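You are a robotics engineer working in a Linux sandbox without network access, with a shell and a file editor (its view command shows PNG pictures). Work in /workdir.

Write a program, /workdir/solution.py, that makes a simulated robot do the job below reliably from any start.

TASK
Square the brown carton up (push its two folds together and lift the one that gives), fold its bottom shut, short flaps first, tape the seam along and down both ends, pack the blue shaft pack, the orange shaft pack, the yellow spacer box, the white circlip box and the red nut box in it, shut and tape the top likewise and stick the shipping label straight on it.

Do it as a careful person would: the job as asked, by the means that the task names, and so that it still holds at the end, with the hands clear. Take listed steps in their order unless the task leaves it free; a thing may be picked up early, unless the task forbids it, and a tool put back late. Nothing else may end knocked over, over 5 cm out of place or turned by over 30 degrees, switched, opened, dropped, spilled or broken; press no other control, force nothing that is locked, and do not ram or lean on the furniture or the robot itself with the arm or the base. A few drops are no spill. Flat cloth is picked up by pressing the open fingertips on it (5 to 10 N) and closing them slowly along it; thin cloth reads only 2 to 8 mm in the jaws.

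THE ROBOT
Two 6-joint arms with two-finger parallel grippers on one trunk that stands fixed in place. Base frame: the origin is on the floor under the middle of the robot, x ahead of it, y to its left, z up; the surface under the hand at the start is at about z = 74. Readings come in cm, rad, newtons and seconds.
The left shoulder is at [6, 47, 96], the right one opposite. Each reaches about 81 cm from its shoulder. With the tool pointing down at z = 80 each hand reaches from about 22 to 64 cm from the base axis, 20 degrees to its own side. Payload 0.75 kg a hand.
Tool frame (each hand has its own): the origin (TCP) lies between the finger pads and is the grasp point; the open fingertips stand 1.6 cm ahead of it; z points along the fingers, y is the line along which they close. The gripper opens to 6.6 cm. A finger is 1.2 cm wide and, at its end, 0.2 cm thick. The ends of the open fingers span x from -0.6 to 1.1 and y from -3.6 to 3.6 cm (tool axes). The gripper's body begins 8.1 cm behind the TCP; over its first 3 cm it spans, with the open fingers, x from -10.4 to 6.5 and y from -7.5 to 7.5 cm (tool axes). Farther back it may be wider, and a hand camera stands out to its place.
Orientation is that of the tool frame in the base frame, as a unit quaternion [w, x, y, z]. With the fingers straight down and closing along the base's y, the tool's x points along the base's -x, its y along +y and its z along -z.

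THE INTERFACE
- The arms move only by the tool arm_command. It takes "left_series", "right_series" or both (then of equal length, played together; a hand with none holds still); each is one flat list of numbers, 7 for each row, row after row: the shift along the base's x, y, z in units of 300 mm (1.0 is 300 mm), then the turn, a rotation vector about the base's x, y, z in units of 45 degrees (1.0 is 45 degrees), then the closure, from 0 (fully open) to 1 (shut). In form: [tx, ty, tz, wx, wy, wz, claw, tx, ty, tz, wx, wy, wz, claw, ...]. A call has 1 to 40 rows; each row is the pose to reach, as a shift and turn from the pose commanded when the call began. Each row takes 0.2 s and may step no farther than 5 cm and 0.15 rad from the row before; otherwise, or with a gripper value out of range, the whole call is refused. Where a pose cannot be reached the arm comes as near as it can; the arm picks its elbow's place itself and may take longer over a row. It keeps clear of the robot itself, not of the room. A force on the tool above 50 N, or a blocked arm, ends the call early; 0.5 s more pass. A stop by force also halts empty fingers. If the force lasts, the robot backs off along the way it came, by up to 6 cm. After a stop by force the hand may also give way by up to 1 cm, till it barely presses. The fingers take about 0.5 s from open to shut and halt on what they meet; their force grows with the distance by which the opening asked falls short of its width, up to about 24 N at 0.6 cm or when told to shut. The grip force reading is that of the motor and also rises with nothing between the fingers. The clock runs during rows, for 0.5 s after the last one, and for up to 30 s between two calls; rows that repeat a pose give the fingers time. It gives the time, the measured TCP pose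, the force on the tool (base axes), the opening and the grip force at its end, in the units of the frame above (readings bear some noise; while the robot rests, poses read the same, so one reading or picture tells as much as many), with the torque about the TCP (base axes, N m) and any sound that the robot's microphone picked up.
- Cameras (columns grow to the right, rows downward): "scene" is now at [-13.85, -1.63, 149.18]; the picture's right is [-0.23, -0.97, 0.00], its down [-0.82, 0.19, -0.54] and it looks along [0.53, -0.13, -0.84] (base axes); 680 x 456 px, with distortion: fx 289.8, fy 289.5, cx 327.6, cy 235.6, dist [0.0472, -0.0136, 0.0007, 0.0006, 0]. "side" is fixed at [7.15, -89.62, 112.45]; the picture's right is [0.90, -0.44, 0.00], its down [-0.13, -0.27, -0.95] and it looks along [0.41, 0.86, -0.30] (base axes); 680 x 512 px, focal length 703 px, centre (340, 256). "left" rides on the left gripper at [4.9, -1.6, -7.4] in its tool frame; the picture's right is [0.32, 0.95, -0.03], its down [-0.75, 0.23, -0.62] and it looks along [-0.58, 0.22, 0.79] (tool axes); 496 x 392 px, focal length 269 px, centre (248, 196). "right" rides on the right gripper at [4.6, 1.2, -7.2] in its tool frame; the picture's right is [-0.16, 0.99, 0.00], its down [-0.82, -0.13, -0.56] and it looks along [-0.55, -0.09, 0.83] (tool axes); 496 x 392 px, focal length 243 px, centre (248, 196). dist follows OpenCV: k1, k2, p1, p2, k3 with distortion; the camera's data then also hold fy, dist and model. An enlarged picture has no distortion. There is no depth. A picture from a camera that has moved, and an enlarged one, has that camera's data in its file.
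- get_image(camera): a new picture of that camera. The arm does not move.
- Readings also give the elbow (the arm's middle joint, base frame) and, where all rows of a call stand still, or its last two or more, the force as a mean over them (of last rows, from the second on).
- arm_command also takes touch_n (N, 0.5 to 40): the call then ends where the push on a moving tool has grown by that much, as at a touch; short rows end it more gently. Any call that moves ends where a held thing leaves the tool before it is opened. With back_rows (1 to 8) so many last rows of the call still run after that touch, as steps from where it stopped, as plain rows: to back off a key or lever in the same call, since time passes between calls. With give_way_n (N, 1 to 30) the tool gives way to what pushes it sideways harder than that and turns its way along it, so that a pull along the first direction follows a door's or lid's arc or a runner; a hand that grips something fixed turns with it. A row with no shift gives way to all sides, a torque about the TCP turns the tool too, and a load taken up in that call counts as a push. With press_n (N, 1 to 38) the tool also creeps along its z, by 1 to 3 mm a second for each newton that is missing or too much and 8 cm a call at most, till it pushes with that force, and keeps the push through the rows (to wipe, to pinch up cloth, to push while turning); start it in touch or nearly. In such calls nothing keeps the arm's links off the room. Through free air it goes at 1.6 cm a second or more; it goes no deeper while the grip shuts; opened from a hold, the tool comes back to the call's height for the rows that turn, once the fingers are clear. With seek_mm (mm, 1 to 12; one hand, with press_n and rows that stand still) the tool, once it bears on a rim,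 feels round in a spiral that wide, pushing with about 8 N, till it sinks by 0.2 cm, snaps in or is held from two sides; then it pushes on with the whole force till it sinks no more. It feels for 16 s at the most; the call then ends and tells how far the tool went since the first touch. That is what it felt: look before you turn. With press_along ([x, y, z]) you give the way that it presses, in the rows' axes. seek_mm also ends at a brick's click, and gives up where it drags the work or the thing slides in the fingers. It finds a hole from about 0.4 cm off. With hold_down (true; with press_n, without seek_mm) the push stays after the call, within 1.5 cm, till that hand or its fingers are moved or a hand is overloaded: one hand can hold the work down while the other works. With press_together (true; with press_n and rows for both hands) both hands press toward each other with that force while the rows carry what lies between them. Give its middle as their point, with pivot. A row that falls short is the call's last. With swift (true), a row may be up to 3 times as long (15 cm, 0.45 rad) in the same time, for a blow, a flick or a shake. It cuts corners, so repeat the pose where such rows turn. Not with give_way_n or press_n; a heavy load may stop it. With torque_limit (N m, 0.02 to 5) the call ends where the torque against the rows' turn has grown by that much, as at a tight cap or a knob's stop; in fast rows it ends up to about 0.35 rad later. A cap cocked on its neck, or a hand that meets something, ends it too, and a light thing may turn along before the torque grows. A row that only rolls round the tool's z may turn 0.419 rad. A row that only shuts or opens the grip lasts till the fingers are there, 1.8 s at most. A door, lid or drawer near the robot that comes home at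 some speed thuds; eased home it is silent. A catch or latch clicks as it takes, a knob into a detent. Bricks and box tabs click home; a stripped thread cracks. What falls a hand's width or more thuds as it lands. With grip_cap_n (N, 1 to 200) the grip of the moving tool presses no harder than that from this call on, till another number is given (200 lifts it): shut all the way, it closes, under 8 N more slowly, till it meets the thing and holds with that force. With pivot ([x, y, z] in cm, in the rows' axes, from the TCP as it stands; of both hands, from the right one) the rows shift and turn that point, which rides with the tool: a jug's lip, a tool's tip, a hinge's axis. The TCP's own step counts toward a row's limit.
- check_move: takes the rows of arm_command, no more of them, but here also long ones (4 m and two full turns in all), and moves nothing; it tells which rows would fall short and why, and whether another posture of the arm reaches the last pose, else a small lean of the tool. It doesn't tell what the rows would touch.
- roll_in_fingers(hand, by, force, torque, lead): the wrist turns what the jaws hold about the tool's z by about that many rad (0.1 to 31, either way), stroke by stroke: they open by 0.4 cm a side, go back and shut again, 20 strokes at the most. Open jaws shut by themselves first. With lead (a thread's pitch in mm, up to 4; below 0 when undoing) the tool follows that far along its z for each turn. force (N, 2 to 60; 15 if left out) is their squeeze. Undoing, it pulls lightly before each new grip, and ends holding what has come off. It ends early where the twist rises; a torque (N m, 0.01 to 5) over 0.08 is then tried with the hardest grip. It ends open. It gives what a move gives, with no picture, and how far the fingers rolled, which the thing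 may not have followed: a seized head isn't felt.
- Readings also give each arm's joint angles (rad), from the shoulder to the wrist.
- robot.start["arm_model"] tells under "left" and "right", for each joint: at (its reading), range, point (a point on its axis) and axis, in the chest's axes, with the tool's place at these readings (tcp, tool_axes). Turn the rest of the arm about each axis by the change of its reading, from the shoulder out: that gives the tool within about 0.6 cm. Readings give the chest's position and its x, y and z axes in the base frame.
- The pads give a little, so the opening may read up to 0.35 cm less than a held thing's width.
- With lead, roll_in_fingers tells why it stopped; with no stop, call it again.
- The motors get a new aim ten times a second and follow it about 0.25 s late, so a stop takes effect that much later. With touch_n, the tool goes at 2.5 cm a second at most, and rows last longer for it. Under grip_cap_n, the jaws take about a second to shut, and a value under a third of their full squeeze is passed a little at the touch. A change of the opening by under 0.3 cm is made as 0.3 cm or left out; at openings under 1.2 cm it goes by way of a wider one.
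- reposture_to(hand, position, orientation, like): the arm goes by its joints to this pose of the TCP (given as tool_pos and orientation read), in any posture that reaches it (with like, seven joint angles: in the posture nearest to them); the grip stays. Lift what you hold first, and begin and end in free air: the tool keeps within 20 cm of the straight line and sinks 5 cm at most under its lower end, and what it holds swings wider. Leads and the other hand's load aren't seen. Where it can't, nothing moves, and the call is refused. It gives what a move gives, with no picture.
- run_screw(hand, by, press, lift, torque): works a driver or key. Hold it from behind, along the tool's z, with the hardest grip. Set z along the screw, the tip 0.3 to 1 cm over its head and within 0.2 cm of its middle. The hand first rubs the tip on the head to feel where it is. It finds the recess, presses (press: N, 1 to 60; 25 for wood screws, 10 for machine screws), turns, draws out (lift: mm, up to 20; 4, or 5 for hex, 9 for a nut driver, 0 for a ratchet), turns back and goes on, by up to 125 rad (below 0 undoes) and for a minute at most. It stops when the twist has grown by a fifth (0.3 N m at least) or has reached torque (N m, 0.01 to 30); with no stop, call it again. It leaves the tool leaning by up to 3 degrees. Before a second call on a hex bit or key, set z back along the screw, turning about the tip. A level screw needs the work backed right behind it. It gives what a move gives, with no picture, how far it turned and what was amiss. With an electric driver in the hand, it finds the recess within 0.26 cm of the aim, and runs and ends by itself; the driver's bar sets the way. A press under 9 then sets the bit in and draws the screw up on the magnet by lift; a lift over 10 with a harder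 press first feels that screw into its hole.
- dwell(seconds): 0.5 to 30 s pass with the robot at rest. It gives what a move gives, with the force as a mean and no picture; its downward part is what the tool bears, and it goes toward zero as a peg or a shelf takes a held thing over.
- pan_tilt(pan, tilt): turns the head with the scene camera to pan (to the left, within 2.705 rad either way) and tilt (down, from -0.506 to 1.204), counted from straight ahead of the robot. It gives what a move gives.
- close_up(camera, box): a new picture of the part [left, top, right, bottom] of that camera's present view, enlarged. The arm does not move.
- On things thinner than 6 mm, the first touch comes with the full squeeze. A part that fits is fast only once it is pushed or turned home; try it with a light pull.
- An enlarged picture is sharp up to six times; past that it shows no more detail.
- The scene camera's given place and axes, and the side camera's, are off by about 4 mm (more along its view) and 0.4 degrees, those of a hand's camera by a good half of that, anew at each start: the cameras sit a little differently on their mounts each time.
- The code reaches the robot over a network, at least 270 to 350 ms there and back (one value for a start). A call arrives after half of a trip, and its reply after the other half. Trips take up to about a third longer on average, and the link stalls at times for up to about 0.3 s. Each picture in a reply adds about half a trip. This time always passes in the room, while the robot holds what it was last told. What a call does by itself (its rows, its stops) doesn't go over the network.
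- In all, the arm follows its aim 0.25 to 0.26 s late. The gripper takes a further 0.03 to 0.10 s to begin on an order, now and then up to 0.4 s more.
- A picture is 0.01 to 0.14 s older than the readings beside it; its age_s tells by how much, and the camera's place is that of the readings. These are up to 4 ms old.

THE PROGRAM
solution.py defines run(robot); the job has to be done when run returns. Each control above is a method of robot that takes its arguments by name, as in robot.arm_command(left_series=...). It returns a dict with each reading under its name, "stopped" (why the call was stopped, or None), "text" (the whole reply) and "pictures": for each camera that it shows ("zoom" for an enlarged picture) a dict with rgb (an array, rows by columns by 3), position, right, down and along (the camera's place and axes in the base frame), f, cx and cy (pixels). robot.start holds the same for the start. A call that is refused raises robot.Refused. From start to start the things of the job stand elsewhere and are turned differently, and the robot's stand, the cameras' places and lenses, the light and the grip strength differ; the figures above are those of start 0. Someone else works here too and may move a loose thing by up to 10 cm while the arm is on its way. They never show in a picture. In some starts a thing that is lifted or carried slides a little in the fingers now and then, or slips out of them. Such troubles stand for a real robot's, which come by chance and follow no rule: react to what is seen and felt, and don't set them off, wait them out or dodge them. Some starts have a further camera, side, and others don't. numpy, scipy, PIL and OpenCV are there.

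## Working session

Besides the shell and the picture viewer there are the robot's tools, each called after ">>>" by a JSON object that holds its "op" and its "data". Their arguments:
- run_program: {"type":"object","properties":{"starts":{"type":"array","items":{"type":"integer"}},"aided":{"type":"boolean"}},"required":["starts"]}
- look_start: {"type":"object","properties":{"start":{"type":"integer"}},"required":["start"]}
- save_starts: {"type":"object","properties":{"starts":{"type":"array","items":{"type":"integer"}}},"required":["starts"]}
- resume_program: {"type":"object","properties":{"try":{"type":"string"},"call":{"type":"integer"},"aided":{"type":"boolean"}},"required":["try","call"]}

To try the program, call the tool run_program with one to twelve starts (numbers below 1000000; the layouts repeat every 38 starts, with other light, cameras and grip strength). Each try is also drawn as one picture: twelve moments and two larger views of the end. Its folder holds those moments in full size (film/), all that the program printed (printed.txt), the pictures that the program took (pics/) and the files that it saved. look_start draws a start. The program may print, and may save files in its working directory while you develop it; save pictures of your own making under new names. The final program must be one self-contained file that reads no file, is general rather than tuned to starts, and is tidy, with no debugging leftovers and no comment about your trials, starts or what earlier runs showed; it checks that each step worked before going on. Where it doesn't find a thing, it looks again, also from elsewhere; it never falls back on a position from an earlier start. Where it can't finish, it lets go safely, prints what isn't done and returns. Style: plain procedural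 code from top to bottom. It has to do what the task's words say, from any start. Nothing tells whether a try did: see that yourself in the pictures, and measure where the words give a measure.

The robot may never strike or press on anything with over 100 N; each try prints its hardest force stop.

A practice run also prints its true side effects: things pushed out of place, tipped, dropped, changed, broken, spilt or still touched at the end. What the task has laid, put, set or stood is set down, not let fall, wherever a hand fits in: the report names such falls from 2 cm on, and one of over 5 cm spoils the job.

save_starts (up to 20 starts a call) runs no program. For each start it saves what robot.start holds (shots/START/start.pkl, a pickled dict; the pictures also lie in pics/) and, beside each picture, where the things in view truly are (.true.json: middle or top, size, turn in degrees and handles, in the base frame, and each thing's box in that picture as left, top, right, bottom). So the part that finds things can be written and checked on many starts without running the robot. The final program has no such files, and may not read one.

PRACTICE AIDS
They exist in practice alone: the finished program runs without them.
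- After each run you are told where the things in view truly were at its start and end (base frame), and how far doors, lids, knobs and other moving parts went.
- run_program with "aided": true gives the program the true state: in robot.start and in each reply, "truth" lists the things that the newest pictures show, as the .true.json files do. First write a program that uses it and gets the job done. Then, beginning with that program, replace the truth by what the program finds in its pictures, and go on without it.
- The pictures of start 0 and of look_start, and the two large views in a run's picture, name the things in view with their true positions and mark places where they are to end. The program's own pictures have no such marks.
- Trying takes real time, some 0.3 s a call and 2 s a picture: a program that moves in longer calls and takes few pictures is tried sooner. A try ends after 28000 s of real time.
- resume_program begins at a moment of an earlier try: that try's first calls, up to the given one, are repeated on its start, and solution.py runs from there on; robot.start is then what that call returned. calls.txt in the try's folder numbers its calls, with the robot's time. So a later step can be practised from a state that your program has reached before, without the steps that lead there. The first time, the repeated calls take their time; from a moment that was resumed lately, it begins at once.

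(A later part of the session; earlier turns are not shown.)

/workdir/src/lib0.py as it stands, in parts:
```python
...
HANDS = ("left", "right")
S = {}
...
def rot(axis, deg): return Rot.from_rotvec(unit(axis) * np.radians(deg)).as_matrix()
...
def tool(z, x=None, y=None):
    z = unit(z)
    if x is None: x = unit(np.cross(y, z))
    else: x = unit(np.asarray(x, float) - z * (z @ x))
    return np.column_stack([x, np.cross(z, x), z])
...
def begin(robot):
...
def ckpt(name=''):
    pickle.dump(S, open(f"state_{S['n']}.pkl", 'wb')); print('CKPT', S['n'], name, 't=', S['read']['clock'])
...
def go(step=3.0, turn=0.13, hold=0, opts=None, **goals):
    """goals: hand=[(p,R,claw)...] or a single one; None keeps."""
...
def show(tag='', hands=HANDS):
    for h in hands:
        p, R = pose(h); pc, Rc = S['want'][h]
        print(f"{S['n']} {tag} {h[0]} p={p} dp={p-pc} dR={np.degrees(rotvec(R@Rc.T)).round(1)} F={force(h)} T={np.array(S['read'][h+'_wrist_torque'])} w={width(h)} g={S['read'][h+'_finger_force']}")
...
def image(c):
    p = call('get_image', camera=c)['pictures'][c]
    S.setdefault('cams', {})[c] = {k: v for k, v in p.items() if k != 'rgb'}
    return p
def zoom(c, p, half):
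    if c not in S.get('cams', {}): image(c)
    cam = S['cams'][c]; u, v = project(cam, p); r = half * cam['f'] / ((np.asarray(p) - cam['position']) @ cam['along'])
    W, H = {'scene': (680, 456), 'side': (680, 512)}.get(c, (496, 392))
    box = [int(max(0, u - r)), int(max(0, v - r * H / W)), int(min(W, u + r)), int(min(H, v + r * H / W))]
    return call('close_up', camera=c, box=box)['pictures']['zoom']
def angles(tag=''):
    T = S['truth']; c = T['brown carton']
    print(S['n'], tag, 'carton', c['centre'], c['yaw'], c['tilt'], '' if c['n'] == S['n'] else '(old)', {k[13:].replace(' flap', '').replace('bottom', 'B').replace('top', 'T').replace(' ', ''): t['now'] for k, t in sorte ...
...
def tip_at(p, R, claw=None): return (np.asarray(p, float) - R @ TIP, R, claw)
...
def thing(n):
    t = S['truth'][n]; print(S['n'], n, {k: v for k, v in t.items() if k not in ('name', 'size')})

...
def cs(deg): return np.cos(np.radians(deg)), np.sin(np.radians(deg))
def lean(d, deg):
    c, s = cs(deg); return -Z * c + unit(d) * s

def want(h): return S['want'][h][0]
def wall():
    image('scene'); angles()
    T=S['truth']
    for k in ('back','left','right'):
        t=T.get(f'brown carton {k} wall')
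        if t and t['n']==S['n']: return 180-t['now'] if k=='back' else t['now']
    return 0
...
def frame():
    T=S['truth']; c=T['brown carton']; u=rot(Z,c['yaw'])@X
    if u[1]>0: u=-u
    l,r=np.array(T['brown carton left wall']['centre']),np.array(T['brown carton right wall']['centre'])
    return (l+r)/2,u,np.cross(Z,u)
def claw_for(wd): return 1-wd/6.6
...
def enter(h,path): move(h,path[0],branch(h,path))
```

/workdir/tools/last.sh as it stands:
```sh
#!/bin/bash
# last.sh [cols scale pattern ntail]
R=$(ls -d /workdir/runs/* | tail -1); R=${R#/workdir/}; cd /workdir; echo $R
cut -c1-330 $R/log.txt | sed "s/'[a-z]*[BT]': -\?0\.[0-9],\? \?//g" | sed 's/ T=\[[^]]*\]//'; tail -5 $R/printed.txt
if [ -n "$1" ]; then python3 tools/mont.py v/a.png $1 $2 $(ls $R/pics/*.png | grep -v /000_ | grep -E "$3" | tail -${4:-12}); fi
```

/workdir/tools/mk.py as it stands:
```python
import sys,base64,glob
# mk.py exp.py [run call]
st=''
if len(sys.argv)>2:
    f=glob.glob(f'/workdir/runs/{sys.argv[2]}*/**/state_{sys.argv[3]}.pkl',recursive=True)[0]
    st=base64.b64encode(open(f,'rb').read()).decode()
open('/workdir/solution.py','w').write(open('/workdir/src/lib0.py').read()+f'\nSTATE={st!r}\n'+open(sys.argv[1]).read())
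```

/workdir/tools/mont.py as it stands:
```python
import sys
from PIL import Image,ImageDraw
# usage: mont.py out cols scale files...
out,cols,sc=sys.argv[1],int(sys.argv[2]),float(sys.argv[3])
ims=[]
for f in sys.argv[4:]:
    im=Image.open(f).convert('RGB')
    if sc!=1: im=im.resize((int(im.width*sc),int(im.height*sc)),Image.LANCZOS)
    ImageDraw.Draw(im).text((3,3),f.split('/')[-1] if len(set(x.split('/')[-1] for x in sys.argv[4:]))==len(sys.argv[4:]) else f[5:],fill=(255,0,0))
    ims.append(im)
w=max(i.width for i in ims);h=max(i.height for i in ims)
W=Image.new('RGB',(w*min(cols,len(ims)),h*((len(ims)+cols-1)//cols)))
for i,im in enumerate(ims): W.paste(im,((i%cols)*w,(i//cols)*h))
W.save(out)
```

>>> {"op": "resume_program", "data": {"try": "031_start20", "call": 79, "aided": true}}

```text
start 20: the program ran to its end; ended at 173 s after 26 calls; force stops 0; side effects: ct carton back bottom is still touched; ct carton front bottom is still touched; picture: runs/035_start20/film.png
truly, at the start (base frame, cm): brown carton middle [44.3, -0.7, 74.1], turned -92.0 degrees; blue shaft pack middle [64.3, -24.6, 75.1], turned -84.0 degrees; brown carton inside top [39.8, -0.5, 82.2], turned -92.0 degrees; orange shaft pack middle [63.7, 7.4, 75.1], turned -90.0 degrees; yellow spacer box middle [42.9, 37.6, 75.4], turned 138.0 degrees; white circlip box middle [30.3, 18.5, 75.4], turned 103.0 degrees; red nut box middle [43.8, 28.4, 75.4], turned 12.0 degrees; shipping label middle [54.1, 31.2, 81.2], turned -89.0 degrees; brown carton left bottom flap middle [35.8, 5.2, 74.7], turned to 0.0 degrees (shut 90.0, open 0.0); label feeder middle [56.7, 31.2, 77.4], turned -89.0 degrees; brown carton left wall middle [44.5, 4.8, 74.7], turned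 to 2.0 degrees (shut 90.0, open 0.0); brown carton front bottom flap middle [35.2, -0.3, 74.1], turned to 0.0 degrees (shut 90.0, open 0.0); brown carton back bottom flap middle [34.6, -16.3, 75.0], turned to 0.0 degrees (shut 90.0, open 0.0); brown carton left top flap middle [53.2, 4.5, 74.7], turned to 0.0 degrees (shut 90.0, open 0.0); brown carton back wall middle [43.7, -16.6, 75.0], turned to 178.0 degrees (shut 90.0, open 0.0); brown carton front top flap middle [53.4, -1.0, 74.1], turned to 0.0 degrees (shut 90.0, open 0.0)
truly, at the end (base frame, cm): brown carton middle [26.1, -5.8, 89.0], turned -114.0 degrees; blue shaft pack middle [64.3, -24.6, 75.1], turned -84.0 degrees; orange shaft pack middle [63.7, 7.4, 75.1], turned -90.0 degrees; yellow spacer box middle [42.9, 37.6, 75.4], turned 138.0 degrees; white circlip box middle [29.9, 20.1, 75.4], turned 108.0 degrees; red nut box middle [43.8, 28.4, 75.4], turned 12.0 degrees; shipping label middle [54.1, 31.2, 81.2], turned -89.0 degrees; brown carton left bottom flap middle [37.5, 0.1, 92.0], turned to 88.7 degrees (shut 90.0, open 0.0); brown carton right bottom flap middle [30.1, -17.3, 95.7], turned to 88.4 degrees (shut 90.0, open 0.0); brown carton front bottom flap middle [29.3, -5.6, 96.8], turned to 45.7 degrees (shut 90.0, open 0.0); brown carton back bottom flap middle [39.4, -10.7, 97.6], turned to 33.0 degrees (shut 90.0, open 0.0); brown carton right wall middle [28.0, -21.7, 91.7], turned to 87.6 degrees (shut 90.0, open 0.0); brown carton left wall middle [39.0, 2.8, 86.6], turned to 87.6 degrees (shut 90.0, open 0.0); brown carton back wall middle [40.8, -13.1, 89.3], turned to 92.4 degrees (shut 90.0, open 0.0); brown carton right top flap middle [27.3, -23.2, 83.2], turned to 0.0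 degrees (shut 90.0, open 0.0); brown carton left top flap middle [38.4, 1.3, 78.0], turned to -0.0 degrees (shut 90.0, open 0.0)
truly, parts that move: brown carton left bottom flap turns from 90 (shut) to 0 (open) degrees: 0 at the start, 0 to 91.7 on the way, 88.7 at the end; brown carton left wall turns from 90 (shut) to 0 (open) degrees: 2 at the start, 2 to 90.7 on the way, 87.6 at the end; brown carton front bottom flap turns from 90 (shut) to 0 (open) degrees: 0 at the start, -0.9 to 45.7 on the way, 45.7 at the end; brown carton back bottom flap turns from 90 (shut) to 0 (open) degrees: 0 at the start, 0 to 44.3 on the way, 33 at the end; brown carton left top flap turns from 90 (shut) to 0 (open) degrees: 0 at the start, 0 to 0 on the way, -0 at the end; brown carton back wall turns from 90 (shut) to 0 (open) degrees: 178 at the start, 89.3 to 178 on the way, 92.4 at the end; brown carton front top flap turns from 90 (shut) to 0 (open) degrees: 0 at the start, 0 to 0 on the way, 0 at the end; brown carton right bottom flap turns from 90 (shut) to 0 (open) degrees: 73.5 at the start, 73.5 to 93.7 on the way, 88.4 at the end
```

```bash
cd /workdir && tools/last.sh 4 0.6 'side|right|left' 8
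```

```text
runs/035_start20
goj right [ 0.89  0.17  1.53 -0.02  1.17  0.89] [ 0.54  0.1   1.7  -2.26 -0.78  1.49]
85  carton [26.9, -2.0, 86.8] -91.0 89  {'backB': 7.2, 'backwall': 91.7, 'leftB': 88.0, 'leftwall': 88.3, 'rightB': 93.7, 'rightwall': 88.3}
  ! 86 ['stopped in row 6 (right hand): the held thing left the tool; the commanded pose is now the measured one']
87  carton [26.9, -2.0, 86.8] -92.0 89  {'backB': 30.4, 'backwall': 90.4, 'leftB': 87.7, 'leftwall': 89.6, 'rightB': 88.3, 'rightwall': 89.6}
91  carton [27.4, -2.1, 86.8] -93.0 85  {'backB': 39.9, 'backwall': 89.6, 'frontB': 1.9, 'leftB': 91.7, 'leftwall': 90.4, 'rightB': 88.2, 'rightwall': 90.4}
91  l p=[33.04  7.16 93.73] dp=[ 0.02 -0.33  1.38] dR=[-1.9 -0.5  0.7] F=[-0.7  1.2  3.6] w=0.0 g=23.4
91  r p=[ 41.22 -11.83  94.65] dp=[0.22 0.05 0.76] dR=[ 0.5 -0.5 -0.2] F=[4.2 4.5 2.4] w=0.42 g=22.4
CKPT 92  t= 152.1
goj left [0.93 0.05 1.62 0.13 0.93 0.84] [ 1.11  0.03  1.69  0.06  0.71 -0.57]
97  carton [27.8, -2.2, 86.9] -95.0 86  {'backB': 44.3, 'backwall': 89.6, 'frontB': 33.3, 'leftB': 87.1, 'leftwall': 90.4, 'rightB': 89.1, 'rightwall': 90.4}
97  l p=[ 34.77   1.23 100.52] dp=[-0.33 -0.79  2.92] dR=[-2.3  2.4 -1.6] F=[-14.1  10.5   2. ] w=6.59 g=1.0
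97  r p=[ 41.46 -12.31  94.39] dp=[ 0.46 -0.43  0.5 ] dR=[ 0.5 -0.2 -0.9] F=[ 5.7 -0.6 -0.4] w=0.34 g=20.7
101  carton [26.1, -5.7, 89.1] -114.0 90  {'backB': 33.1, 'backwall': 92.4, 'frontB': 25.4, 'leftB': 88.3, 'leftwall': 87.6, 'rightB': 88.4, 'rightwall': 87.6}
103  carton [26.1, -5.8, 89.0] -114.0 90  {'backB': 33.0, 'backwall': 92.4, 'frontB': 44.6, 'leftB': 88.7, 'leftwall': 87.6, 'rightB': 88.4, 'rightwall': 87.6}
103  l p=[35.47  1.23 97.57] dp=[ 0.37 -0.79  4.28] dR=[-4.   2.2  0.5] F=[ 1.2 -1.4 18. ] w=6.59 g=1.2
103  r p=[ 35.98 -19.51  98.64] dp=[0.   0.03 0.68] dR=[ 0.2 -0.8  0.3] F=[ 9.   6.2 -5.5] w=1.26 g=4.7
CKPT 105  t= 171.2
```

View /workdir/v/a.png

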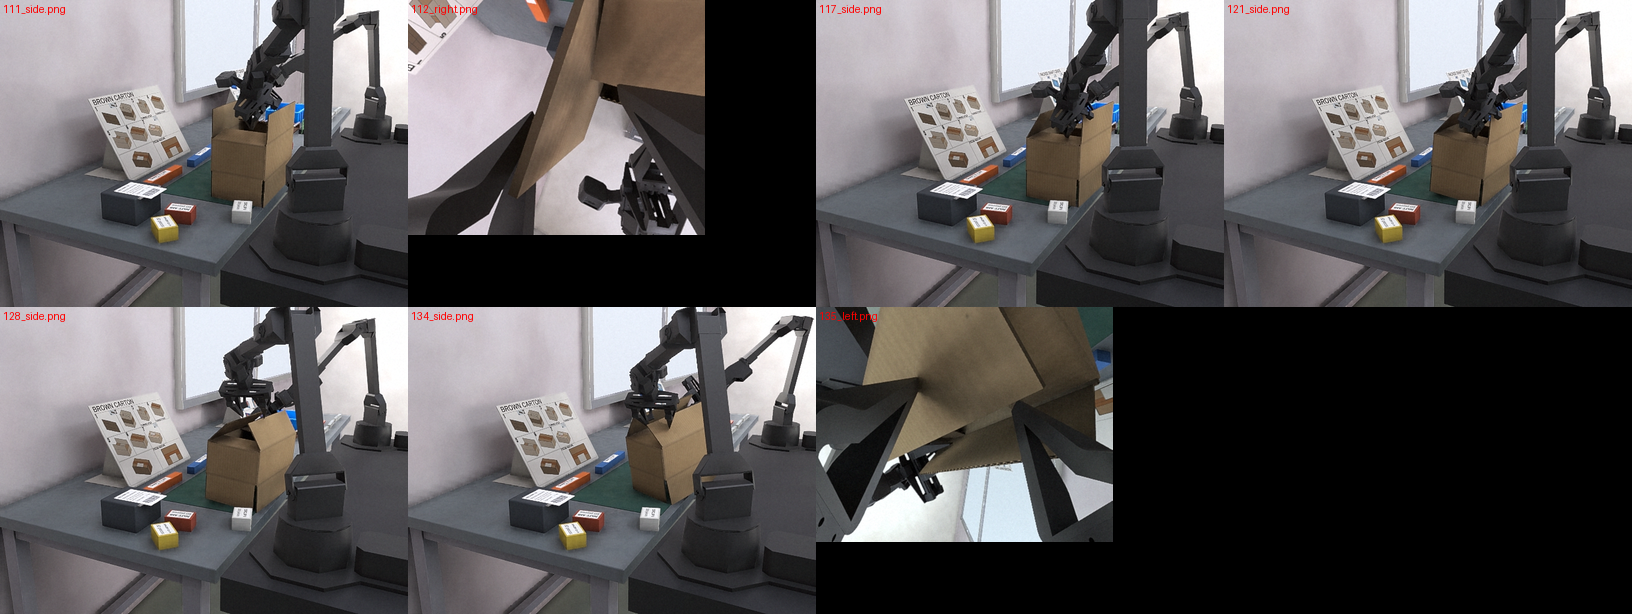

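```bash
cd /workdir && cat > exp/e28.py <<'EOF'
def run(robot):
    begin(robot); M,u,w=frame(); sg={'left':1,'right':-1}
    def fork(h,ro,wd,up,back=0):
        i=sg[h]*u; o=-sg[h]*w; cd,sd=cs(25); z=cd*i-sd*Z; t=sd*i+cd*Z; c,s=cs(ro); n=c*o+s*t
        R=tool(z,x=s*o-c*t)
        return tip_at(M-(13.7+back)*i+3.2*o+(4.9+1.6+up)*Z+4.5*z+n*wd/2,R,claw_for(wd))
    def both(l,**kw): go(**{h:[fork(h,*x) for x in l] for h in HANDS},**kw)
    def look(): wall(); zoom('side',M+5*Z-8*u,17)
    for h in HANDS: enter(h,[fork(h,*x) for x in [(15,6.6,13,4),(15,6.6,-1),(75,6.6,-1),(75,2.5,-1),(75,5,0,8)]])
    both([(15,6.6,3)]); both([(15,6.6,-1)],step=1); show(); look()
    both([(a,6.6,-1) for a in (30,45,60,75)],step=1); show(); look()
    both([(75,4,-1),(75,2.7,-1)],step=0.3,hold=1); show(); look(); ckpt()
    go(left=[fork('left',75,6.6,-1)],step=0.5); go(left=[fork('left',75,6.6,0.7),fork('left',75,6.6,0.7,8)],step=1.5); look()
    def near(tw,tz,tilt,uu=-6):
        R=rot(u,tilt)@tool(lean(u,35),y=w)
        return tip_at(M+uu*u+tw*w+(5.1+tz)*Z+3.3*R[:,1]-0.6*R[:,0],R,0)
    go(left=(want('left')+12*Z,)); enter('left',[near(-6,10,0),near(-3.4,-1,0)]); go(left=near(-6,5,0))
    go(left=[near(-4.5,3.6,0),near(-3.4,2.2,0)],step=1); show(); look()
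    go(right=[fork('right',75,4.5,-1)],step=0.4,hold=1); go(right=[fork('right',75,4.5,0.2),fork('right',75,4.5,0.9,4),fork('right',75,4.5,1.2,8)],step=1); look()
    go(left=near(-3.4,-1.0,0),step=1); show(); look(); image('right'); ckpt()
EOF
python3 tools/mk.py exp/e28.py 031 79 && python3 tools/dry.py 20 v| tail -14
```

```text
86 left [33.34  8.   95.47] [ 0.64  0.19  2.17  1.91  0.78 -1.04]
86 right [ 39.27 -11.84  95.72] [ 0.47  0.28  2.   -1.58 -0.92 -0.36]
89 left [33.56  9.13 93.18] [ 0.61  0.24  2.2   1.95  0.81 -1.12]
89 right [ 38.83 -12.84  92.4 ] [ 0.45  0.34  2.04 -1.55 -0.94 -0.44]
92 left [33.2   7.87 96.98] [ 0.65  0.16  2.17  1.91  0.77 -1.04]
93 left [32.73 16.32 97.84] [ 0.42  0.    2.34  1.73  0.94 -1.02]
96 left [ 32.19  16.25 110.74] [ 0.41 -0.24  2.11  1.42  1.   -0.47]
97 left [ 32.86   3.83 105.35] [ 0.82  0.15  1.55  0.62  0.95 -0.94]
98 left [32.71  4.03 99.65] [ 0.82  0.19  1.69  0.69  0.81 -1.04]
99 left [36.07  3.91 97.56] [ 0.77  0.27  1.64  0.74  0.79 -1.13]
102 right [ 39.36 -12.05  95.28] [ 0.47  0.29  2.   -1.57 -0.93 -0.39]
103 right [ 38.92 -20.53  96.66] [ 0.25  0.17  2.12 -1.73 -1.09 -0.39]
106 left [35.83  4.28 93.61] [ 0.77  0.32  1.71  0.8   0.71 -1.21]
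dry ok
```

>>> {"op": "resume_program", "data": {"try": "031_start20", "call": 79, "aided": true}}

```text
start 20: the program ran to its end; ended at 184 s after 30 calls; force stops 0; side effects: ct carton back bottom is still touched; ct carton front bottom is still touched; picture: runs/036_start20/film.png
truly, at the start (base frame, cm): brown carton middle [44.3, -0.7, 74.1], turned -92.0 degrees; blue shaft pack middle [64.3, -24.6, 75.1], turned -84.0 degrees; brown carton inside top [39.8, -0.5, 82.2], turned -92.0 degrees; orange shaft pack middle [63.7, 7.4, 75.1], turned -90.0 degrees; yellow spacer box middle [42.9, 37.6, 75.4], turned 138.0 degrees; white circlip box middle [30.3, 18.5, 75.4], turned 103.0 degrees; red nut box middle [43.8, 28.4, 75.4], turned 12.0 degrees; shipping label middle [54.1, 31.2, 81.2], turned -89.0 degrees; brown carton left bottom flap middle [35.8, 5.2, 74.7], turned to 0.0 degrees (shut 90.0, open 0.0); label feeder middle [56.7, 31.2, 77.4], turned -89.0 degrees; brown carton left wall middle [44.5, 4.8, 74.7], turned to 2.0 degrees (shut 90.0, open 0.0); brown carton front bottom flap middle [35.2, -0.3, 74.1], turned to 0.0 degrees (shut 90.0, open 0.0); brown carton back bottom flap middle [34.6, -16.3, 75.0], turned to 0.0 degrees (shut 90.0, open 0.0); brown carton left top flap middle [53.2, 4.5, 74.7], turned to 0.0 degrees (shut 90.0, open 0.0); brown carton back wall middle [43.7, -16.6, 75.0], turned to 178.0 degrees (shut 90.0, open 0.0); brown carton front top flap middle [53.4, -1.0, 74.1], turned to 0.0 degrees (shut 90.0, open 0.0)
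truly, at the end (base frame, cm): brown carton middle [28.5, -3.0, 86.8], turned -88.0 degrees; blue shaft pack middle [64.3, -24.6, 75.1], turned -84.0 degrees; brown carton inside top [36.6, -2.8, 91.4], turned -88.0 degrees; orange shaft pack middle [63.7, 7.4, 75.1], turned -90.0 degrees; yellow spacer box middle [42.9, 37.6, 75.4], turned 138.0 degrees; white circlip box middle [29.9, 20.1, 75.4], turned 108.0 degrees; red nut box middle [43.8, 28.4, 75.4], turned 12.0 degrees; shipping label middle [54.1, 31.2, 81.2], turned -89.0 degrees; brown carton left bottom flap middle [36.4, 6.9, 91.7], turned to 89.2 degrees (shut 90.0, open 0.0); brown carton front bottom flap middle [32.4, -2.9, 92.8], turned to 77.4 degrees (shut 90.0, open 0.0); brown carton back bottom flap middle [40.8, -2.5, 92.8], turned to 79.3 degrees (shut 90.0, open 0.0); brown carton right bottom flap middle [36.9, -12.3, 91.7], turned to 89.1 degrees (shut 90.0, open 0.0); brown carton right wall middle [37.2, -16.4, 86.9], turned to 90.5 degrees (shut 90.0, open 0.0); brown carton left wall middle [36.3, 11.0, 86.9], turned to 90.5 degrees (shut 90.0, open 0.0); brown carton back wall middle [44.9, -2.4, 87.0], turned to 89.5 degrees (shut 90.0, open 0.0); brown carton right top flap middle [37.2, -16.4, 78.2], turned to -0.0 degrees (shut 90.0, open 0.0)
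truly, parts that move: brown carton left bottom flap turns from 90 (shut) to 0 (open) degrees: 0 at the start, 0 to 98.8 on the way, 89.2 at the end; brown carton left wall turns from 90 (shut) to 0 (open) degrees: 2 at the start, 2 to 90.5 on the way, 90.5 at the end; brown carton front bottom flap turns from 90 (shut) to 0 (open) degrees: 0 at the start, -0.5 to 77.4 on the way, 77.4 at the end; brown carton back bottom flap turns from 90 (shut) to 0 (open) degrees: 0 at the start, 0 to 79.3 on the way, 79.3 at the end; brown carton left top flap turns from 90 (shut) to 0 (open) degrees: 0 at the start, 0 to 0 on the way, 0 at the end; brown carton back wall turns from 90 (shut) to 0 (open) degrees: 178 at the start, 89.5 to 178 on the way, 89.5 at the end; brown carton front top flap turns from 90 (shut) to 0 (open) degrees: 0 at the start, 0 to 0 on the way, 0 at the end; brown carton right bottom flap turns from 90 (shut) to 0 (open) degrees: 73.5 at the start, 73.5 to 99 on the way, 89.1 at the end
```

```bash
cd /workdir && tools/last.sh 4 0.6 'zoom|right|left' 7
```

```text
runs/036_start20
goj left [0.92 0.25 1.41 0.03 1.19 0.91] [ 0.59 -0.19  2.17  1.42  0.86 -1.52]
goj right [ 0.89  0.17  1.53 -0.02  1.17  0.89] [ 0.33  0.12  1.81 -1.89 -1.13  1.1 ]
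83  l p=[29.07  8.28 93.18] dp=[ 0.19 -0.13  1.01] dR=[-1.2 -2.  -0.2] F=[-0.5  4.4 15.2] w=6.53 g=0.0
83  r p=[ 41.95 -12.67  93.7 ] dp=[0.42 0.14 1.54] dR=[ 1.4  0.4 -1.5] F=[ 2.7 -4.7 18.7] w=6.54 g=0.1
84  carton [27.3, -1.8, 86.8] -90.0 89  {'backwall': 92.4, 'leftB': 98.8, 'leftwall': 87.6, 'rightB': 98.9, 'rightwall': 87.6}
86  l p=[31.38  7.08 95.72] dp=[-0.01 -0.42  1.6 ] dR=[-1.6 -4.3 -1.9] F=[-6.1  2.9 13.8] w=6.44 g=0.1
86  r p=[ 39.6  -11.74  95.95] dp=[0.59 0.16 1.83] dR=[ 1.7  0.6 -2.1] F=[9.2 3.  9.3] w=6.45 g=0.1
87  carton [27.5, -2.7, 86.8] -85.0 89  {'backB': 35.2, 'backwall': 92.4, 'frontB': 33.2, 'leftB': 96.0, 'leftwall': 87.6, 'rightB': 89.1, 'rightwall': 87.6}
89  l p=[31.76  7.62 94.14] dp=[-0.13 -0.67  1.72] dR=[-2.5 -0.7 -0.3] F=[ 0.  -7.  16.1] w=2.59 g=0.1
89  r p=[ 38.84 -12.02  94.32] dp=[0.34 0.67 1.9 ] dR=[ 2.2 -1.5 -0.2] F=[ 5.2  8.6 17. ] w=2.59 g=0.1
90  carton [27.6, -2.6, 86.8] -85.0 89  {'backB': 65.3, 'backwall': 92.4, 'frontB': 62.0, 'leftB': 89.1, 'leftwall': 87.6, 'rightB': 89.1, 'rightwall': 87.6}
CKPT 91  t= 156.1
94  carton [27.7, -2.6, 86.9] -85.0 89  {'backB': 65.0, 'backwall': 92.4, 'frontB': 32.3, 'leftB': 88.4, 'leftwall': 87.6, 'rightB': 89.1, 'rightwall': 87.6}
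goj left [ 0.45 -0.19  2.11  1.35  1.   -0.45] [ 0.84  0.17  1.54  0.54  0.97 -0.9 ]
99  l p=[35.01  3.91 96.8 ] dp=[-0.09 -0.12  0.8 ] dR=[-0.9 -0.1 -0. ] F=[-8.9  9.7  6.4] w=6.6 g=0.0
99  r p=[ 39.02 -12.28  94.4 ] dp=[0.52 0.41 1.98] dR=[ 2.6 -1.4 -0.5] F=[ 2.5  3.2 17.1] w=2.67 g=0.0
100  carton [28.2, -2.8, 86.8] -87.0 89  {'backB': 65.4, 'backwall': 90.2, 'frontB': 56.7, 'leftB': 88.2, 'leftwall': 89.8, 'rightB': 88.3, 'rightwall': 89.8}
104  carton [28.3, -2.9, 86.8] -88.0 89  {'backB': 64.9, 'backwall': 89.7, 'frontB': 56.8, 'leftB': 88.4, 'leftwall': 90.3, 'rightB': 88.0, 'rightwall': 90.3}
106  l p=[35.61  3.71 95.36] dp=[ 0.51 -0.31  2.56] dR=[-2.8 -1.6  0.6] F=[ 1.5  0.2 20.1] w=6.49 g=0.1
106  r p=[ 38.67 -20.33  95.37] dp=[-0.07 -0.   -0.03] dR=[-0.4 -0.7  0.4] F=[ 8.5  3.9 -3.9] w=4.52 g=0.0
107  carton [28.6, -3.0, 86.8] -88.0 89  {'backB': 77.8, 'backwall': 89.5, 'frontB': 75.2, 'leftB': 89.1, 'leftwall': 90.5, 'rightB': 89.0, 'rightwall': 90.5}
CKPT 109  t= 181.4
```

View /workdir/v/a.png

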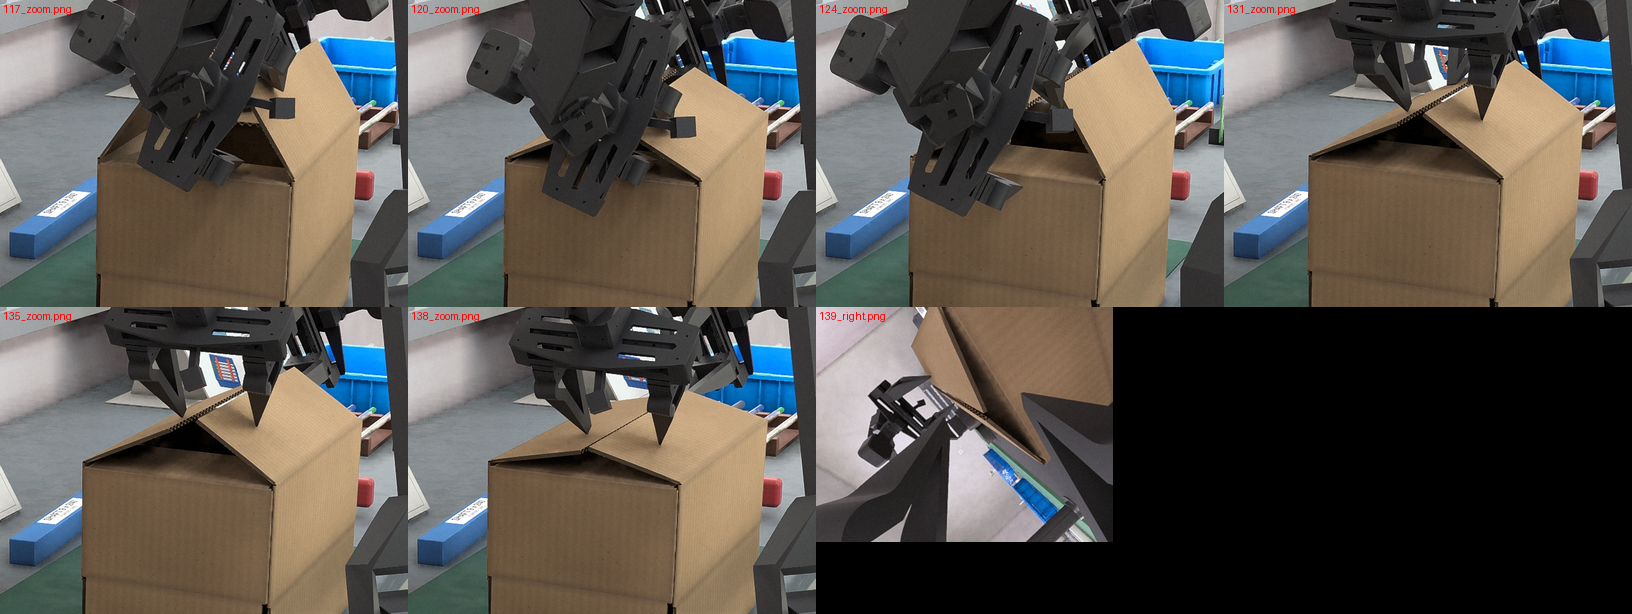

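```bash
cd /workdir; cat > exp/e29.py <<'EOF'
def run(robot):
    begin(robot); M,u,w=frame()
    go(right=(want('right')+10*u+10*Z,))
    go(left=(want('left')+1.0*w,None,claw_for(4)),hold=2); wall(); show('',['left'])
    go(left=(want('left')-0.7*Z,),hold=2); wall(); show('',['left'])
    g=S['truth']['red tape gun']; thing('red tape gun'); C=np.array(g['centre']); a=rot(Z,g['yaw'])@X; b=np.cross(a,Z)
    P=C-4.5*a+1.8*b; R=tool(-Z,x=-a)
    enter('right',[(P+12*Z,R,0.2),(P-Z,R)]); image('right')
    go(right=(P-0.6*Z,R),step=1.5,hold=1); go(right=(None,None,1.0),hold=3); show('',['right']); image('right'); ckpt()
    go(right=(P+25*Z,R),step=1.5); image('right')
    ROL=np.array([-19.0,-3.3,0.8])
    def gun(uu,z,ph):
        R=rot(-w,ph)@tool(w,x=Z); return (M+uu*u+z*Z-R@ROL,R)
    enter('right',[gun(22,6,-30),gun(15,0,-40),gun(15,7,-20),gun(0,7,20)])
    show('',['right']); image('right'); image('scene'); image('side'); thing('red tape gun'); ckpt()
    go(right=gun(18,0,-40),step=1.5);show('',['right']); image('right'); zoom('scene',M+17*u,14); thing('red tape gun'); ckpt()
EOF
python3 tools/mk.py exp/e29.py 036 109 && python3 tools/dry.py 20 v| tail -8
```

```text
113 left [36.87  4.35 92.91] [ 0.75  0.35  1.69  0.81  0.71 -1.24]
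115 right [ 46.56 -46.73  89.02] [ 0.    0.28  1.79  0.01  1.06 -0.02]
117 right [ 46.15 -46.99  75.91] [-0.    0.54  1.89  0.    0.7  -0.02]
118 right [ 46.15 -46.99  75.91] [-0.    0.54  1.89  0.    0.7  -0.02]
120 right [ 46.05 -46.62 103.5 ] [ 0.    0.1   1.53  0.01  1.46 -0.03]
122 right [ 36.89 -37.27 108.25] [ 0.69 -0.55  2.72 -2.22  0.88 -0.16]
126 right [ 37.08 -35.56  99.29] [ 0.77 -0.08  2.81 -2.35  1.28  0.44]
dry ok
```

>>> {"op": "resume_program", "data": {"try": "036_start20", "call": 109, "aided": true}}

```text
start 20: the program ran to its end; ended at 220 s after 19 calls; force stops 0; side effects: ct carton back bottom is still touched; ct carton front bottom is still touched; ct gun is still touched; picture: runs/037_start20/film.png
truly, at the start (base frame, cm): brown carton middle [44.3, -0.7, 74.1], turned -92.0 degrees; blue shaft pack middle [64.3, -24.6, 75.1], turned -84.0 degrees; brown carton inside top [39.8, -0.5, 82.2], turned -92.0 degrees; orange shaft pack middle [63.7, 7.4, 75.1], turned -90.0 degrees; yellow spacer box middle [42.9, 37.6, 75.4], turned 138.0 degrees; white circlip box middle [30.3, 18.5, 75.4], turned 103.0 degrees; red nut box middle [43.8, 28.4, 75.4], turned 12.0 degrees; shipping label middle [54.1, 31.2, 81.2], turned -89.0 degrees; brown carton left bottom flap middle [35.8, 5.2, 74.7], turned to 0.0 degrees (shut 90.0, open 0.0); label feeder middle [56.7, 31.2, 77.4], turned -89.0 degrees; brown carton left wall middle [44.5, 4.8, 74.7], turned to 2.0 degrees (shut 90.0, open 0.0); brown carton front bottom flap middle [35.2, -0.3, 74.1], turned to 0.0 degrees (shut 90.0, open 0.0); brown carton back bottom flap middle [34.6, -16.3, 75.0], turned to 0.0 degrees (shut 90.0, open 0.0); brown carton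 left top flap middle [53.2, 4.5, 74.7], turned to 0.0 degrees (shut 90.0, open 0.0); brown carton back wall middle [43.7, -16.6, 75.0], turned to 178.0 degrees (shut 90.0, open 0.0); brown carton front top flap middle [53.4, -1.0, 74.1], turned to 0.0 degrees (shut 90.0, open 0.0)
truly, at the end (base frame, cm): brown carton middle [29.7, -3.1, 86.8], turned -89.0 degrees; blue shaft pack middle [64.3, -24.6, 75.1], turned -84.0 degrees; brown carton inside top [37.9, -2.9, 91.4], turned -89.0 degrees; orange shaft pack middle [63.7, 7.4, 75.1], turned -90.0 degrees; yellow spacer box middle [42.9, 37.6, 75.4], turned 138.0 degrees; white circlip box middle [29.9, 20.1, 75.4], turned 108.0 degrees; red nut box middle [43.8, 28.4, 75.4], turned 12.0 degrees; shipping label middle [54.1, 31.2, 81.2], turned -89.0 degrees; brown carton left bottom flap middle [37.8, 6.8, 91.6], turned to 90.0 degrees (shut 90.0, open 0.0); red tape gun middle [36.2, -33.9, 94.3], turned 92.0 degrees; brown carton front bottom flap middle [33.8, -3.0, 91.9], turned to 90.3 degrees (shut 90.0, open 0.0); brown carton back bottom flap middle [42.0, -2.7, 92.0], turned to 90.2 degrees (shut 90.0, open 0.0); brown carton left wall middle [37.7, 10.8, 86.9], turned to 90.7 degrees (shut 90.0, open 0.0); brown carton back wall middle [46.1, -2.6, 87.0], turned to 89.3 degrees (shut 90.0, open 0.0); brown carton right bottom flap middle [38.0, -12.5, 91.6], turned to 90.0 degrees (shut 90.0, open 0.0); brown carton left top flap middle [37.8, 10.8, 78.2], turned to 0.0 degrees (shut 90.0, open 0.0)
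truly, parts that move: brown carton left bottom flap turns from 90 (shut) to 0 (open) degrees: 0 at the start, 0 to 98.8 on the way, 90 at the end; brown carton left wall turns from 90 (shut) to 0 (open) degrees: 2 at the start, 2 to 90.7 on the way, 90.7 at the end; brown carton front bottom flap turns from 90 (shut) to 0 (open) degrees: 0 at the start, -0.5 to 90.3 on the way, 90.3 at the end; brown carton back bottom flap turns from 90 (shut) to 0 (open) degrees: 0 at the start, 0 to 90.2 on the way, 90.2 at the end; brown carton left top flap turns from 90 (shut) to 0 (open) degrees: 0 at the start, 0 to 0 on the way, 0 at the end; brown carton back wall turns from 90 (shut) to 0 (open) degrees: 178 at the start, 89.3 to 178 on the way, 89.3 at the end; brown carton front top flap turns from 90 (shut) to 0 (open) degrees: 0 at the start, -1.8 to 0 on the way, -1.8 at the end; brown carton right bottom flap turns from 90 (shut) to 0 (open) degrees: 73.5 at the start, 73.5 to 99 on the way, 90 at the end
```

```bash
cd /workdir && tools/last.sh 4 0.6 'zoom|right|side|scene' 8
```

```text
runs/037_start20
112  carton [29.5, -3.0, 86.8] -89.0 89  {'backB': 90.1, 'backwall': 89.4, 'frontB': 90.1, 'frontT': -1.4, 'leftB': 89.8, 'leftwall': 90.6, 'rightB': 89.8}
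112  l p=[36.05  3.65 94.06] dp=[-0.04 -0.4   1.26] dR=[-1.6 -0.3  0.4] F=[-9.   6.1  7.9] w=4.07 g=3.4
114  carton [29.7, -3.1, 86.8] -89.0 89  {'backB': 90.2, 'backwall': 89.4, 'frontB': 90.3, 'frontT': -1.8, 'leftB': 90.0, 'leftwall': 90.6, 'rightB': 90.0}
114  l p=[36.24  3.6  93.98] dp=[ 0.14 -0.46  1.88] dR=[-2.  -0.6  0.6] F=[ 0.8 -1.  19.8] w=4.07 g=3.6
114 red tape gun {'centre': [50.4, -44.9, 76.6], 'yaw': 3.0, 'tilt': 0, 'foot_top_z': [73.7, 79.5], 'handles': [[41.2, -47.1, 76.6]], 'n': 45}
goj right [-0.04 -0.01  2.   -1.98 -1.42 -0.14] [-0.    0.28  1.81  0.    1.06 -0.04]
118  r p=[ 45.93 -46.72  75.8 ] dp=[-0.07  0.21 -0.2 ] dR=[ 0.1  0.1 -0.4] F=[5.7 0.4 8.8] w=2.17 g=29.9
CKPT 119  t= 202.6
goj right [ 0.    0.14  1.54  0.    1.46 -0.04] [ 0.69 -0.53  2.71 -2.21  0.87 -0.17]
122  r p=[ 37.05 -37.05 107.24] dp=[-0.1   0.01 -0.47] dR=[-0.4  0.7  0.2] F=[ 8.2  6.8 -5.2] w=2.17 g=30.1
125 red tape gun {'centre': [36.3, -36.4, 102.5], 'yaw': 92.0, 'tilt': 90, 'foot_top_z': [86.1, 118.9], 'handles': [[36.4, -39.5, 111.5]], 'n': 125}
CKPT 125  t= 215.0
126  r p=[ 36.97 -35.52  98.96] dp=[-0.12 -0.07 -0.37] dR=[-0.8  0.5  0.1] F=[2.6 0.4 2.4] w=2.17 g=29.9
128 red tape gun {'centre': [36.2, -33.9, 94.3], 'yaw': 92.0, 'tilt': 90, 'foot_top_z': [78.5, 110.1], 'handles': [[36.3, -38.5, 102.6]], 'n': 128}
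CKPT 128  t= 218.9
```

View /workdir/v/a.png

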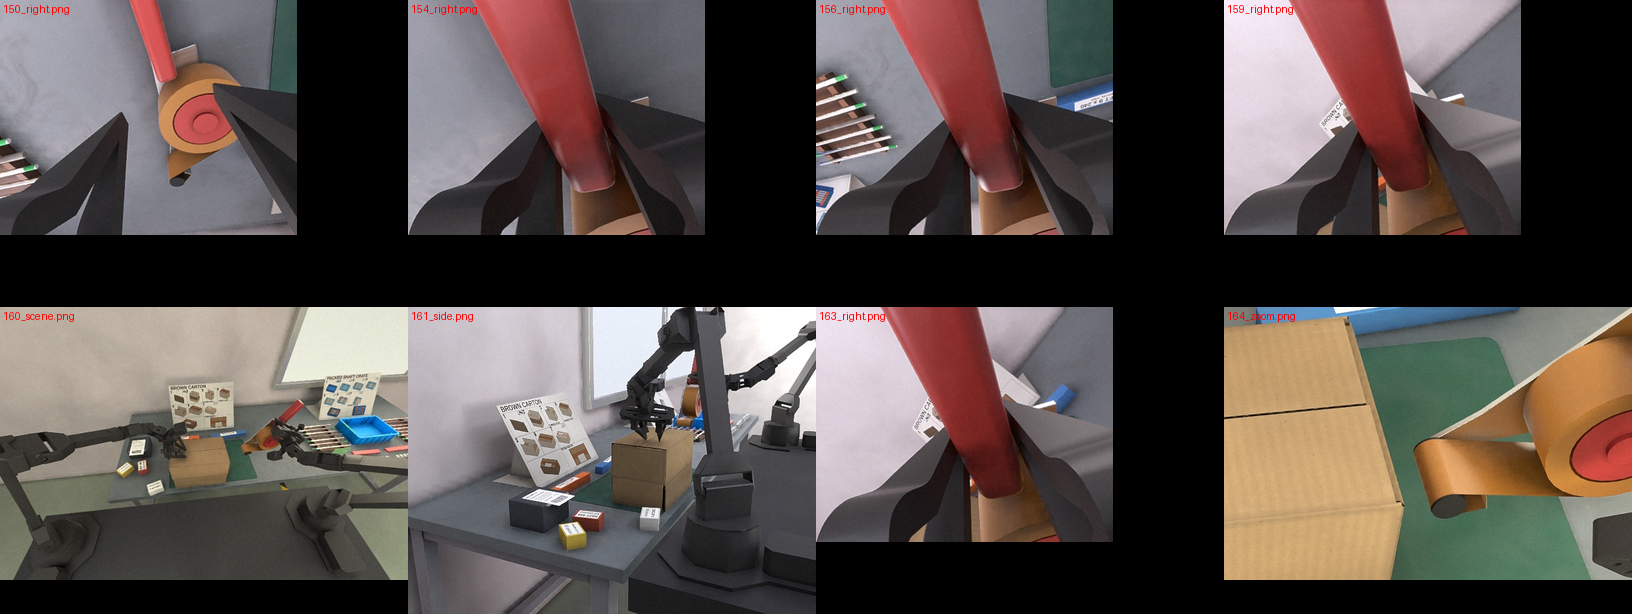

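```bash
cd /workdir && cat > exp/e30.py <<'EOF'
def run(robot):
    begin(robot); M,u,w=frame(); M=np.array([37.9,-2.9,86.9])
    ROL=np.array([-19.0,-3.35,-0.8])
    def gun(uu,z,ph):
        R=rot(-w,ph)@tool(w,x=Z); return (M+uu*u+z*Z-R@ROL,R)
    known=set(S['truth'])
    def look(uu):
        show('',['right']); zoom('scene',M+uu*u+5*Z,14); angles()
        for k in set(S['truth'])-known: thing(k)
    go(right=gun(16,-0.7,-40),step=1); go(right=gun(14.2,-0.7,-40),step=0.5,hold=2); look(14); ckpt()
    go(right=gun(14.2,5.0,-40),step=0.6); look(14)
    go(right=[gun(13.9+0.3*cs(a)[0],5.3+0.3*cs(a)[1],-40+a*0.5) for a in (30,60,90)],step=0.6,turn=0.08); look(14)
    go(right=[gun(10,5.5,10),gun(4,5.5,10)],step=0.8); look(10); zoom('side',M+8*u+6*Z,12); ckpt()
EOF
python3 tools/mk.py exp/e30.py 037 128 && python3 tools/dry.py 20 | tail -8
```

```text
dry ok
```

>>> {"op": "resume_program", "data": {"try": "037_start20", "call": 128, "aided": true}}

```text
start 20: the program ran to its end; ended at 240 s after 10 calls; force stops 0; side effects: ct carton back bottom is still touched; ct carton front bottom is still touched; ct gun is still touched; picture: runs/038_start20/film.png
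truly, at the start (base frame, cm): brown carton middle [44.3, -0.7, 74.1], turned -92.0 degrees; blue shaft pack middle [64.3, -24.6, 75.1], turned -84.0 degrees; brown carton inside top [39.8, -0.5, 82.2], turned -92.0 degrees; orange shaft pack middle [63.7, 7.4, 75.1], turned -90.0 degrees; yellow spacer box middle [42.9, 37.6, 75.4], turned 138.0 degrees; white circlip box middle [30.3, 18.5, 75.4], turned 103.0 degrees; red nut box middle [43.8, 28.4, 75.4], turned 12.0 degrees; shipping label middle [54.1, 31.2, 81.2], turned -89.0 degrees; brown carton left bottom flap middle [35.8, 5.2, 74.7], turned to 0.0 degrees (shut 90.0, open 0.0); label feeder middle [56.7, 31.2, 77.4], turned -89.0 degrees; brown carton left wall middle [44.5, 4.8, 74.7], turned to 2.0 degrees (shut 90.0, open 0.0); brown carton front bottom flap middle [35.2, -0.3, 74.1], turned to 0.0 degrees (shut 90.0, open 0.0); brown carton back bottom flap middle [34.6, -16.3, 75.0], turned to 0.0 degrees (shut 90.0, open 0.0); brown carton left top flap middle [53.2, 4.5, 74.7], turned to 0.0 degrees (shut 90.0, open 0.0); brown carton back wall middle [43.7, -16.6, 75.0], turned to 178.0 degrees (shut 90.0, open 0.0); brown carton front top flap middle [53.4, -1.0, 74.1], turned to 0.0 degrees (shut 90.0, open 0.0)
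truly, at the end (base frame, cm): brown carton middle [29.8, -3.1, 86.8], turned -89.0 degrees; blue shaft pack middle [64.3, -24.6, 75.1], turned -84.0 degrees; brown carton inside top [37.9, -2.9, 91.4], turned -89.0 degrees; orange shaft pack middle [63.7, 7.4, 75.1], turned -90.0 degrees; yellow spacer box middle [42.9, 37.6, 75.4], turned 138.0 degrees; white circlip box middle [29.9, 20.1, 75.4], turned 108.0 degrees; red nut box middle [43.8, 28.4, 75.4], turned 12.0 degrees; shipping label middle [54.1, 31.2, 81.2], turned -89.0 degrees; brown carton left bottom flap middle [37.8, 6.8, 91.6], turned to 90.0 degrees (shut 90.0, open 0.0); brown carton front bottom flap middle [33.8, -3.0, 91.9], turned to 90.3 degrees (shut 90.0, open 0.0); red tape gun middle [38.2, -10.7, 108.3], turned -86.0 degrees; brown carton back bottom flap middle [42.0, -2.7, 92.0], turned to 90.3 degrees (shut 90.0, open 0.0); brown carton left wall middle [37.7, 10.8, 86.9], turned to 90.7 degrees (shut 90.0, open 0.0); brown carton back wall middle [46.1, -2.6, 87.0], turned to 89.3 degrees (shut 90.0, open 0.0); brown carton right bottom flap middle [38.0, -12.5, 91.6], turned to 90.0 degrees (shut 90.0, open 0.0); brown carton left top flap middle [37.8, 10.8, 78.2], turned to 0.0 degrees (shut 90.0, open 0.0)
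truly, parts that move: brown carton left bottom flap turns from 90 (shut) to 0 (open) degrees: 0 at the start, 0 to 90 on the way, 90 at the end; brown carton left wall turns from 90 (shut) to 0 (open) degrees: 2 at the start, 2 to 90.7 on the way, 90.7 at the end; brown carton front bottom flap turns from 90 (shut) to 0 (open) degrees: 0 at the start, 0 to 90.3 on the way, 90.3 at the end; brown carton back bottom flap turns from 90 (shut) to 0 (open) degrees: 0 at the start, 0 to 90.3 on the way, 90.3 at the end; brown carton left top flap turns from 90 (shut) to 0 (open) degrees: 0 at the start, 0 to 0 on the way, 0 at the end; brown carton back wall turns from 90 (shut) to 0 (open) degrees: 178 at the start, 89.3 to 178 on the way, 89.3 at the end; brown carton front top flap turns from 90 (shut) to 0 (open) degrees: 0 at the start, -1.8 to 0 on the way, -1.8 at the end; brown carton right bottom flap turns from 90 (shut) to 0 (open) degrees: 89 at the start, 89 to 90 on the way, 90 at the end
```

```bash
cd /workdir && tools/last.sh 3 0.7 'zoom' 5
```

```text
runs/038_start20
130  r p=[ 39.23 -32.2   98.18] dp=[ 0.02 -0.34 -0.43] dR=[-1.4  0.6 -0.9] F=[-3.2 -8.8  1. ] w=2.17 g=29.6
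131  carton [29.7, -3.1, 86.8] -89.0 89  {'backB': 90.2, 'backwall': 89.3, 'frontB': 90.3, 'leftB': 90.0, 'leftwall': 90.7, 'rightB': 90.0}
CKPT 131  t= 223.7
132  r p=[ 39.18 -32.06 103.72] dp=[-0.03 -0.2  -0.58] dR=[-1.7  1.1 -0.5] F=[ -0.2  -2.  -13.5] w=2.17 g=30.1
133  carton [29.7, -3.1, 86.8] -89.0 89  {'backB': 90.2, 'backwall': 89.3, 'frontB': 90.3, 'leftB': 90.0, 'leftwall': 90.7, 'rightB': 90.0}
  ! 134 ['heard: rip']
134  r p=[ 39.13 -18.86 111.16] dp=[ 0.15 -0.4  -0.56] dR=[-1.5  0.8 -0.6] F=[ -2.6 -11.2  -3.8] w=2.17 g=29.9
135  carton [29.8, -3.1, 86.8] -89.0 89  {'backB': 90.2, 'backwall': 89.3, 'frontB': 90.3, 'leftB': 90.0, 'leftwall': 90.7, 'rightB': 90.0}
  ! 136 ['heard: rip']
136  r p=[ 38.82  -7.02 111.92] dp=[ 0.05 -0.14  0.22] dR=[-0.9 -0.3 -0.1] F=[ -2.2 -11.3   3.5] w=2.51 g=29.6
137  carton [29.8, -3.1, 86.8] -89.0 89  {'backB': 90.3, 'backwall': 89.3, 'frontB': 90.3, 'leftB': 90.0, 'leftwall': 90.7, 'rightB': 90.0}
CKPT 138  t= 238.6
```

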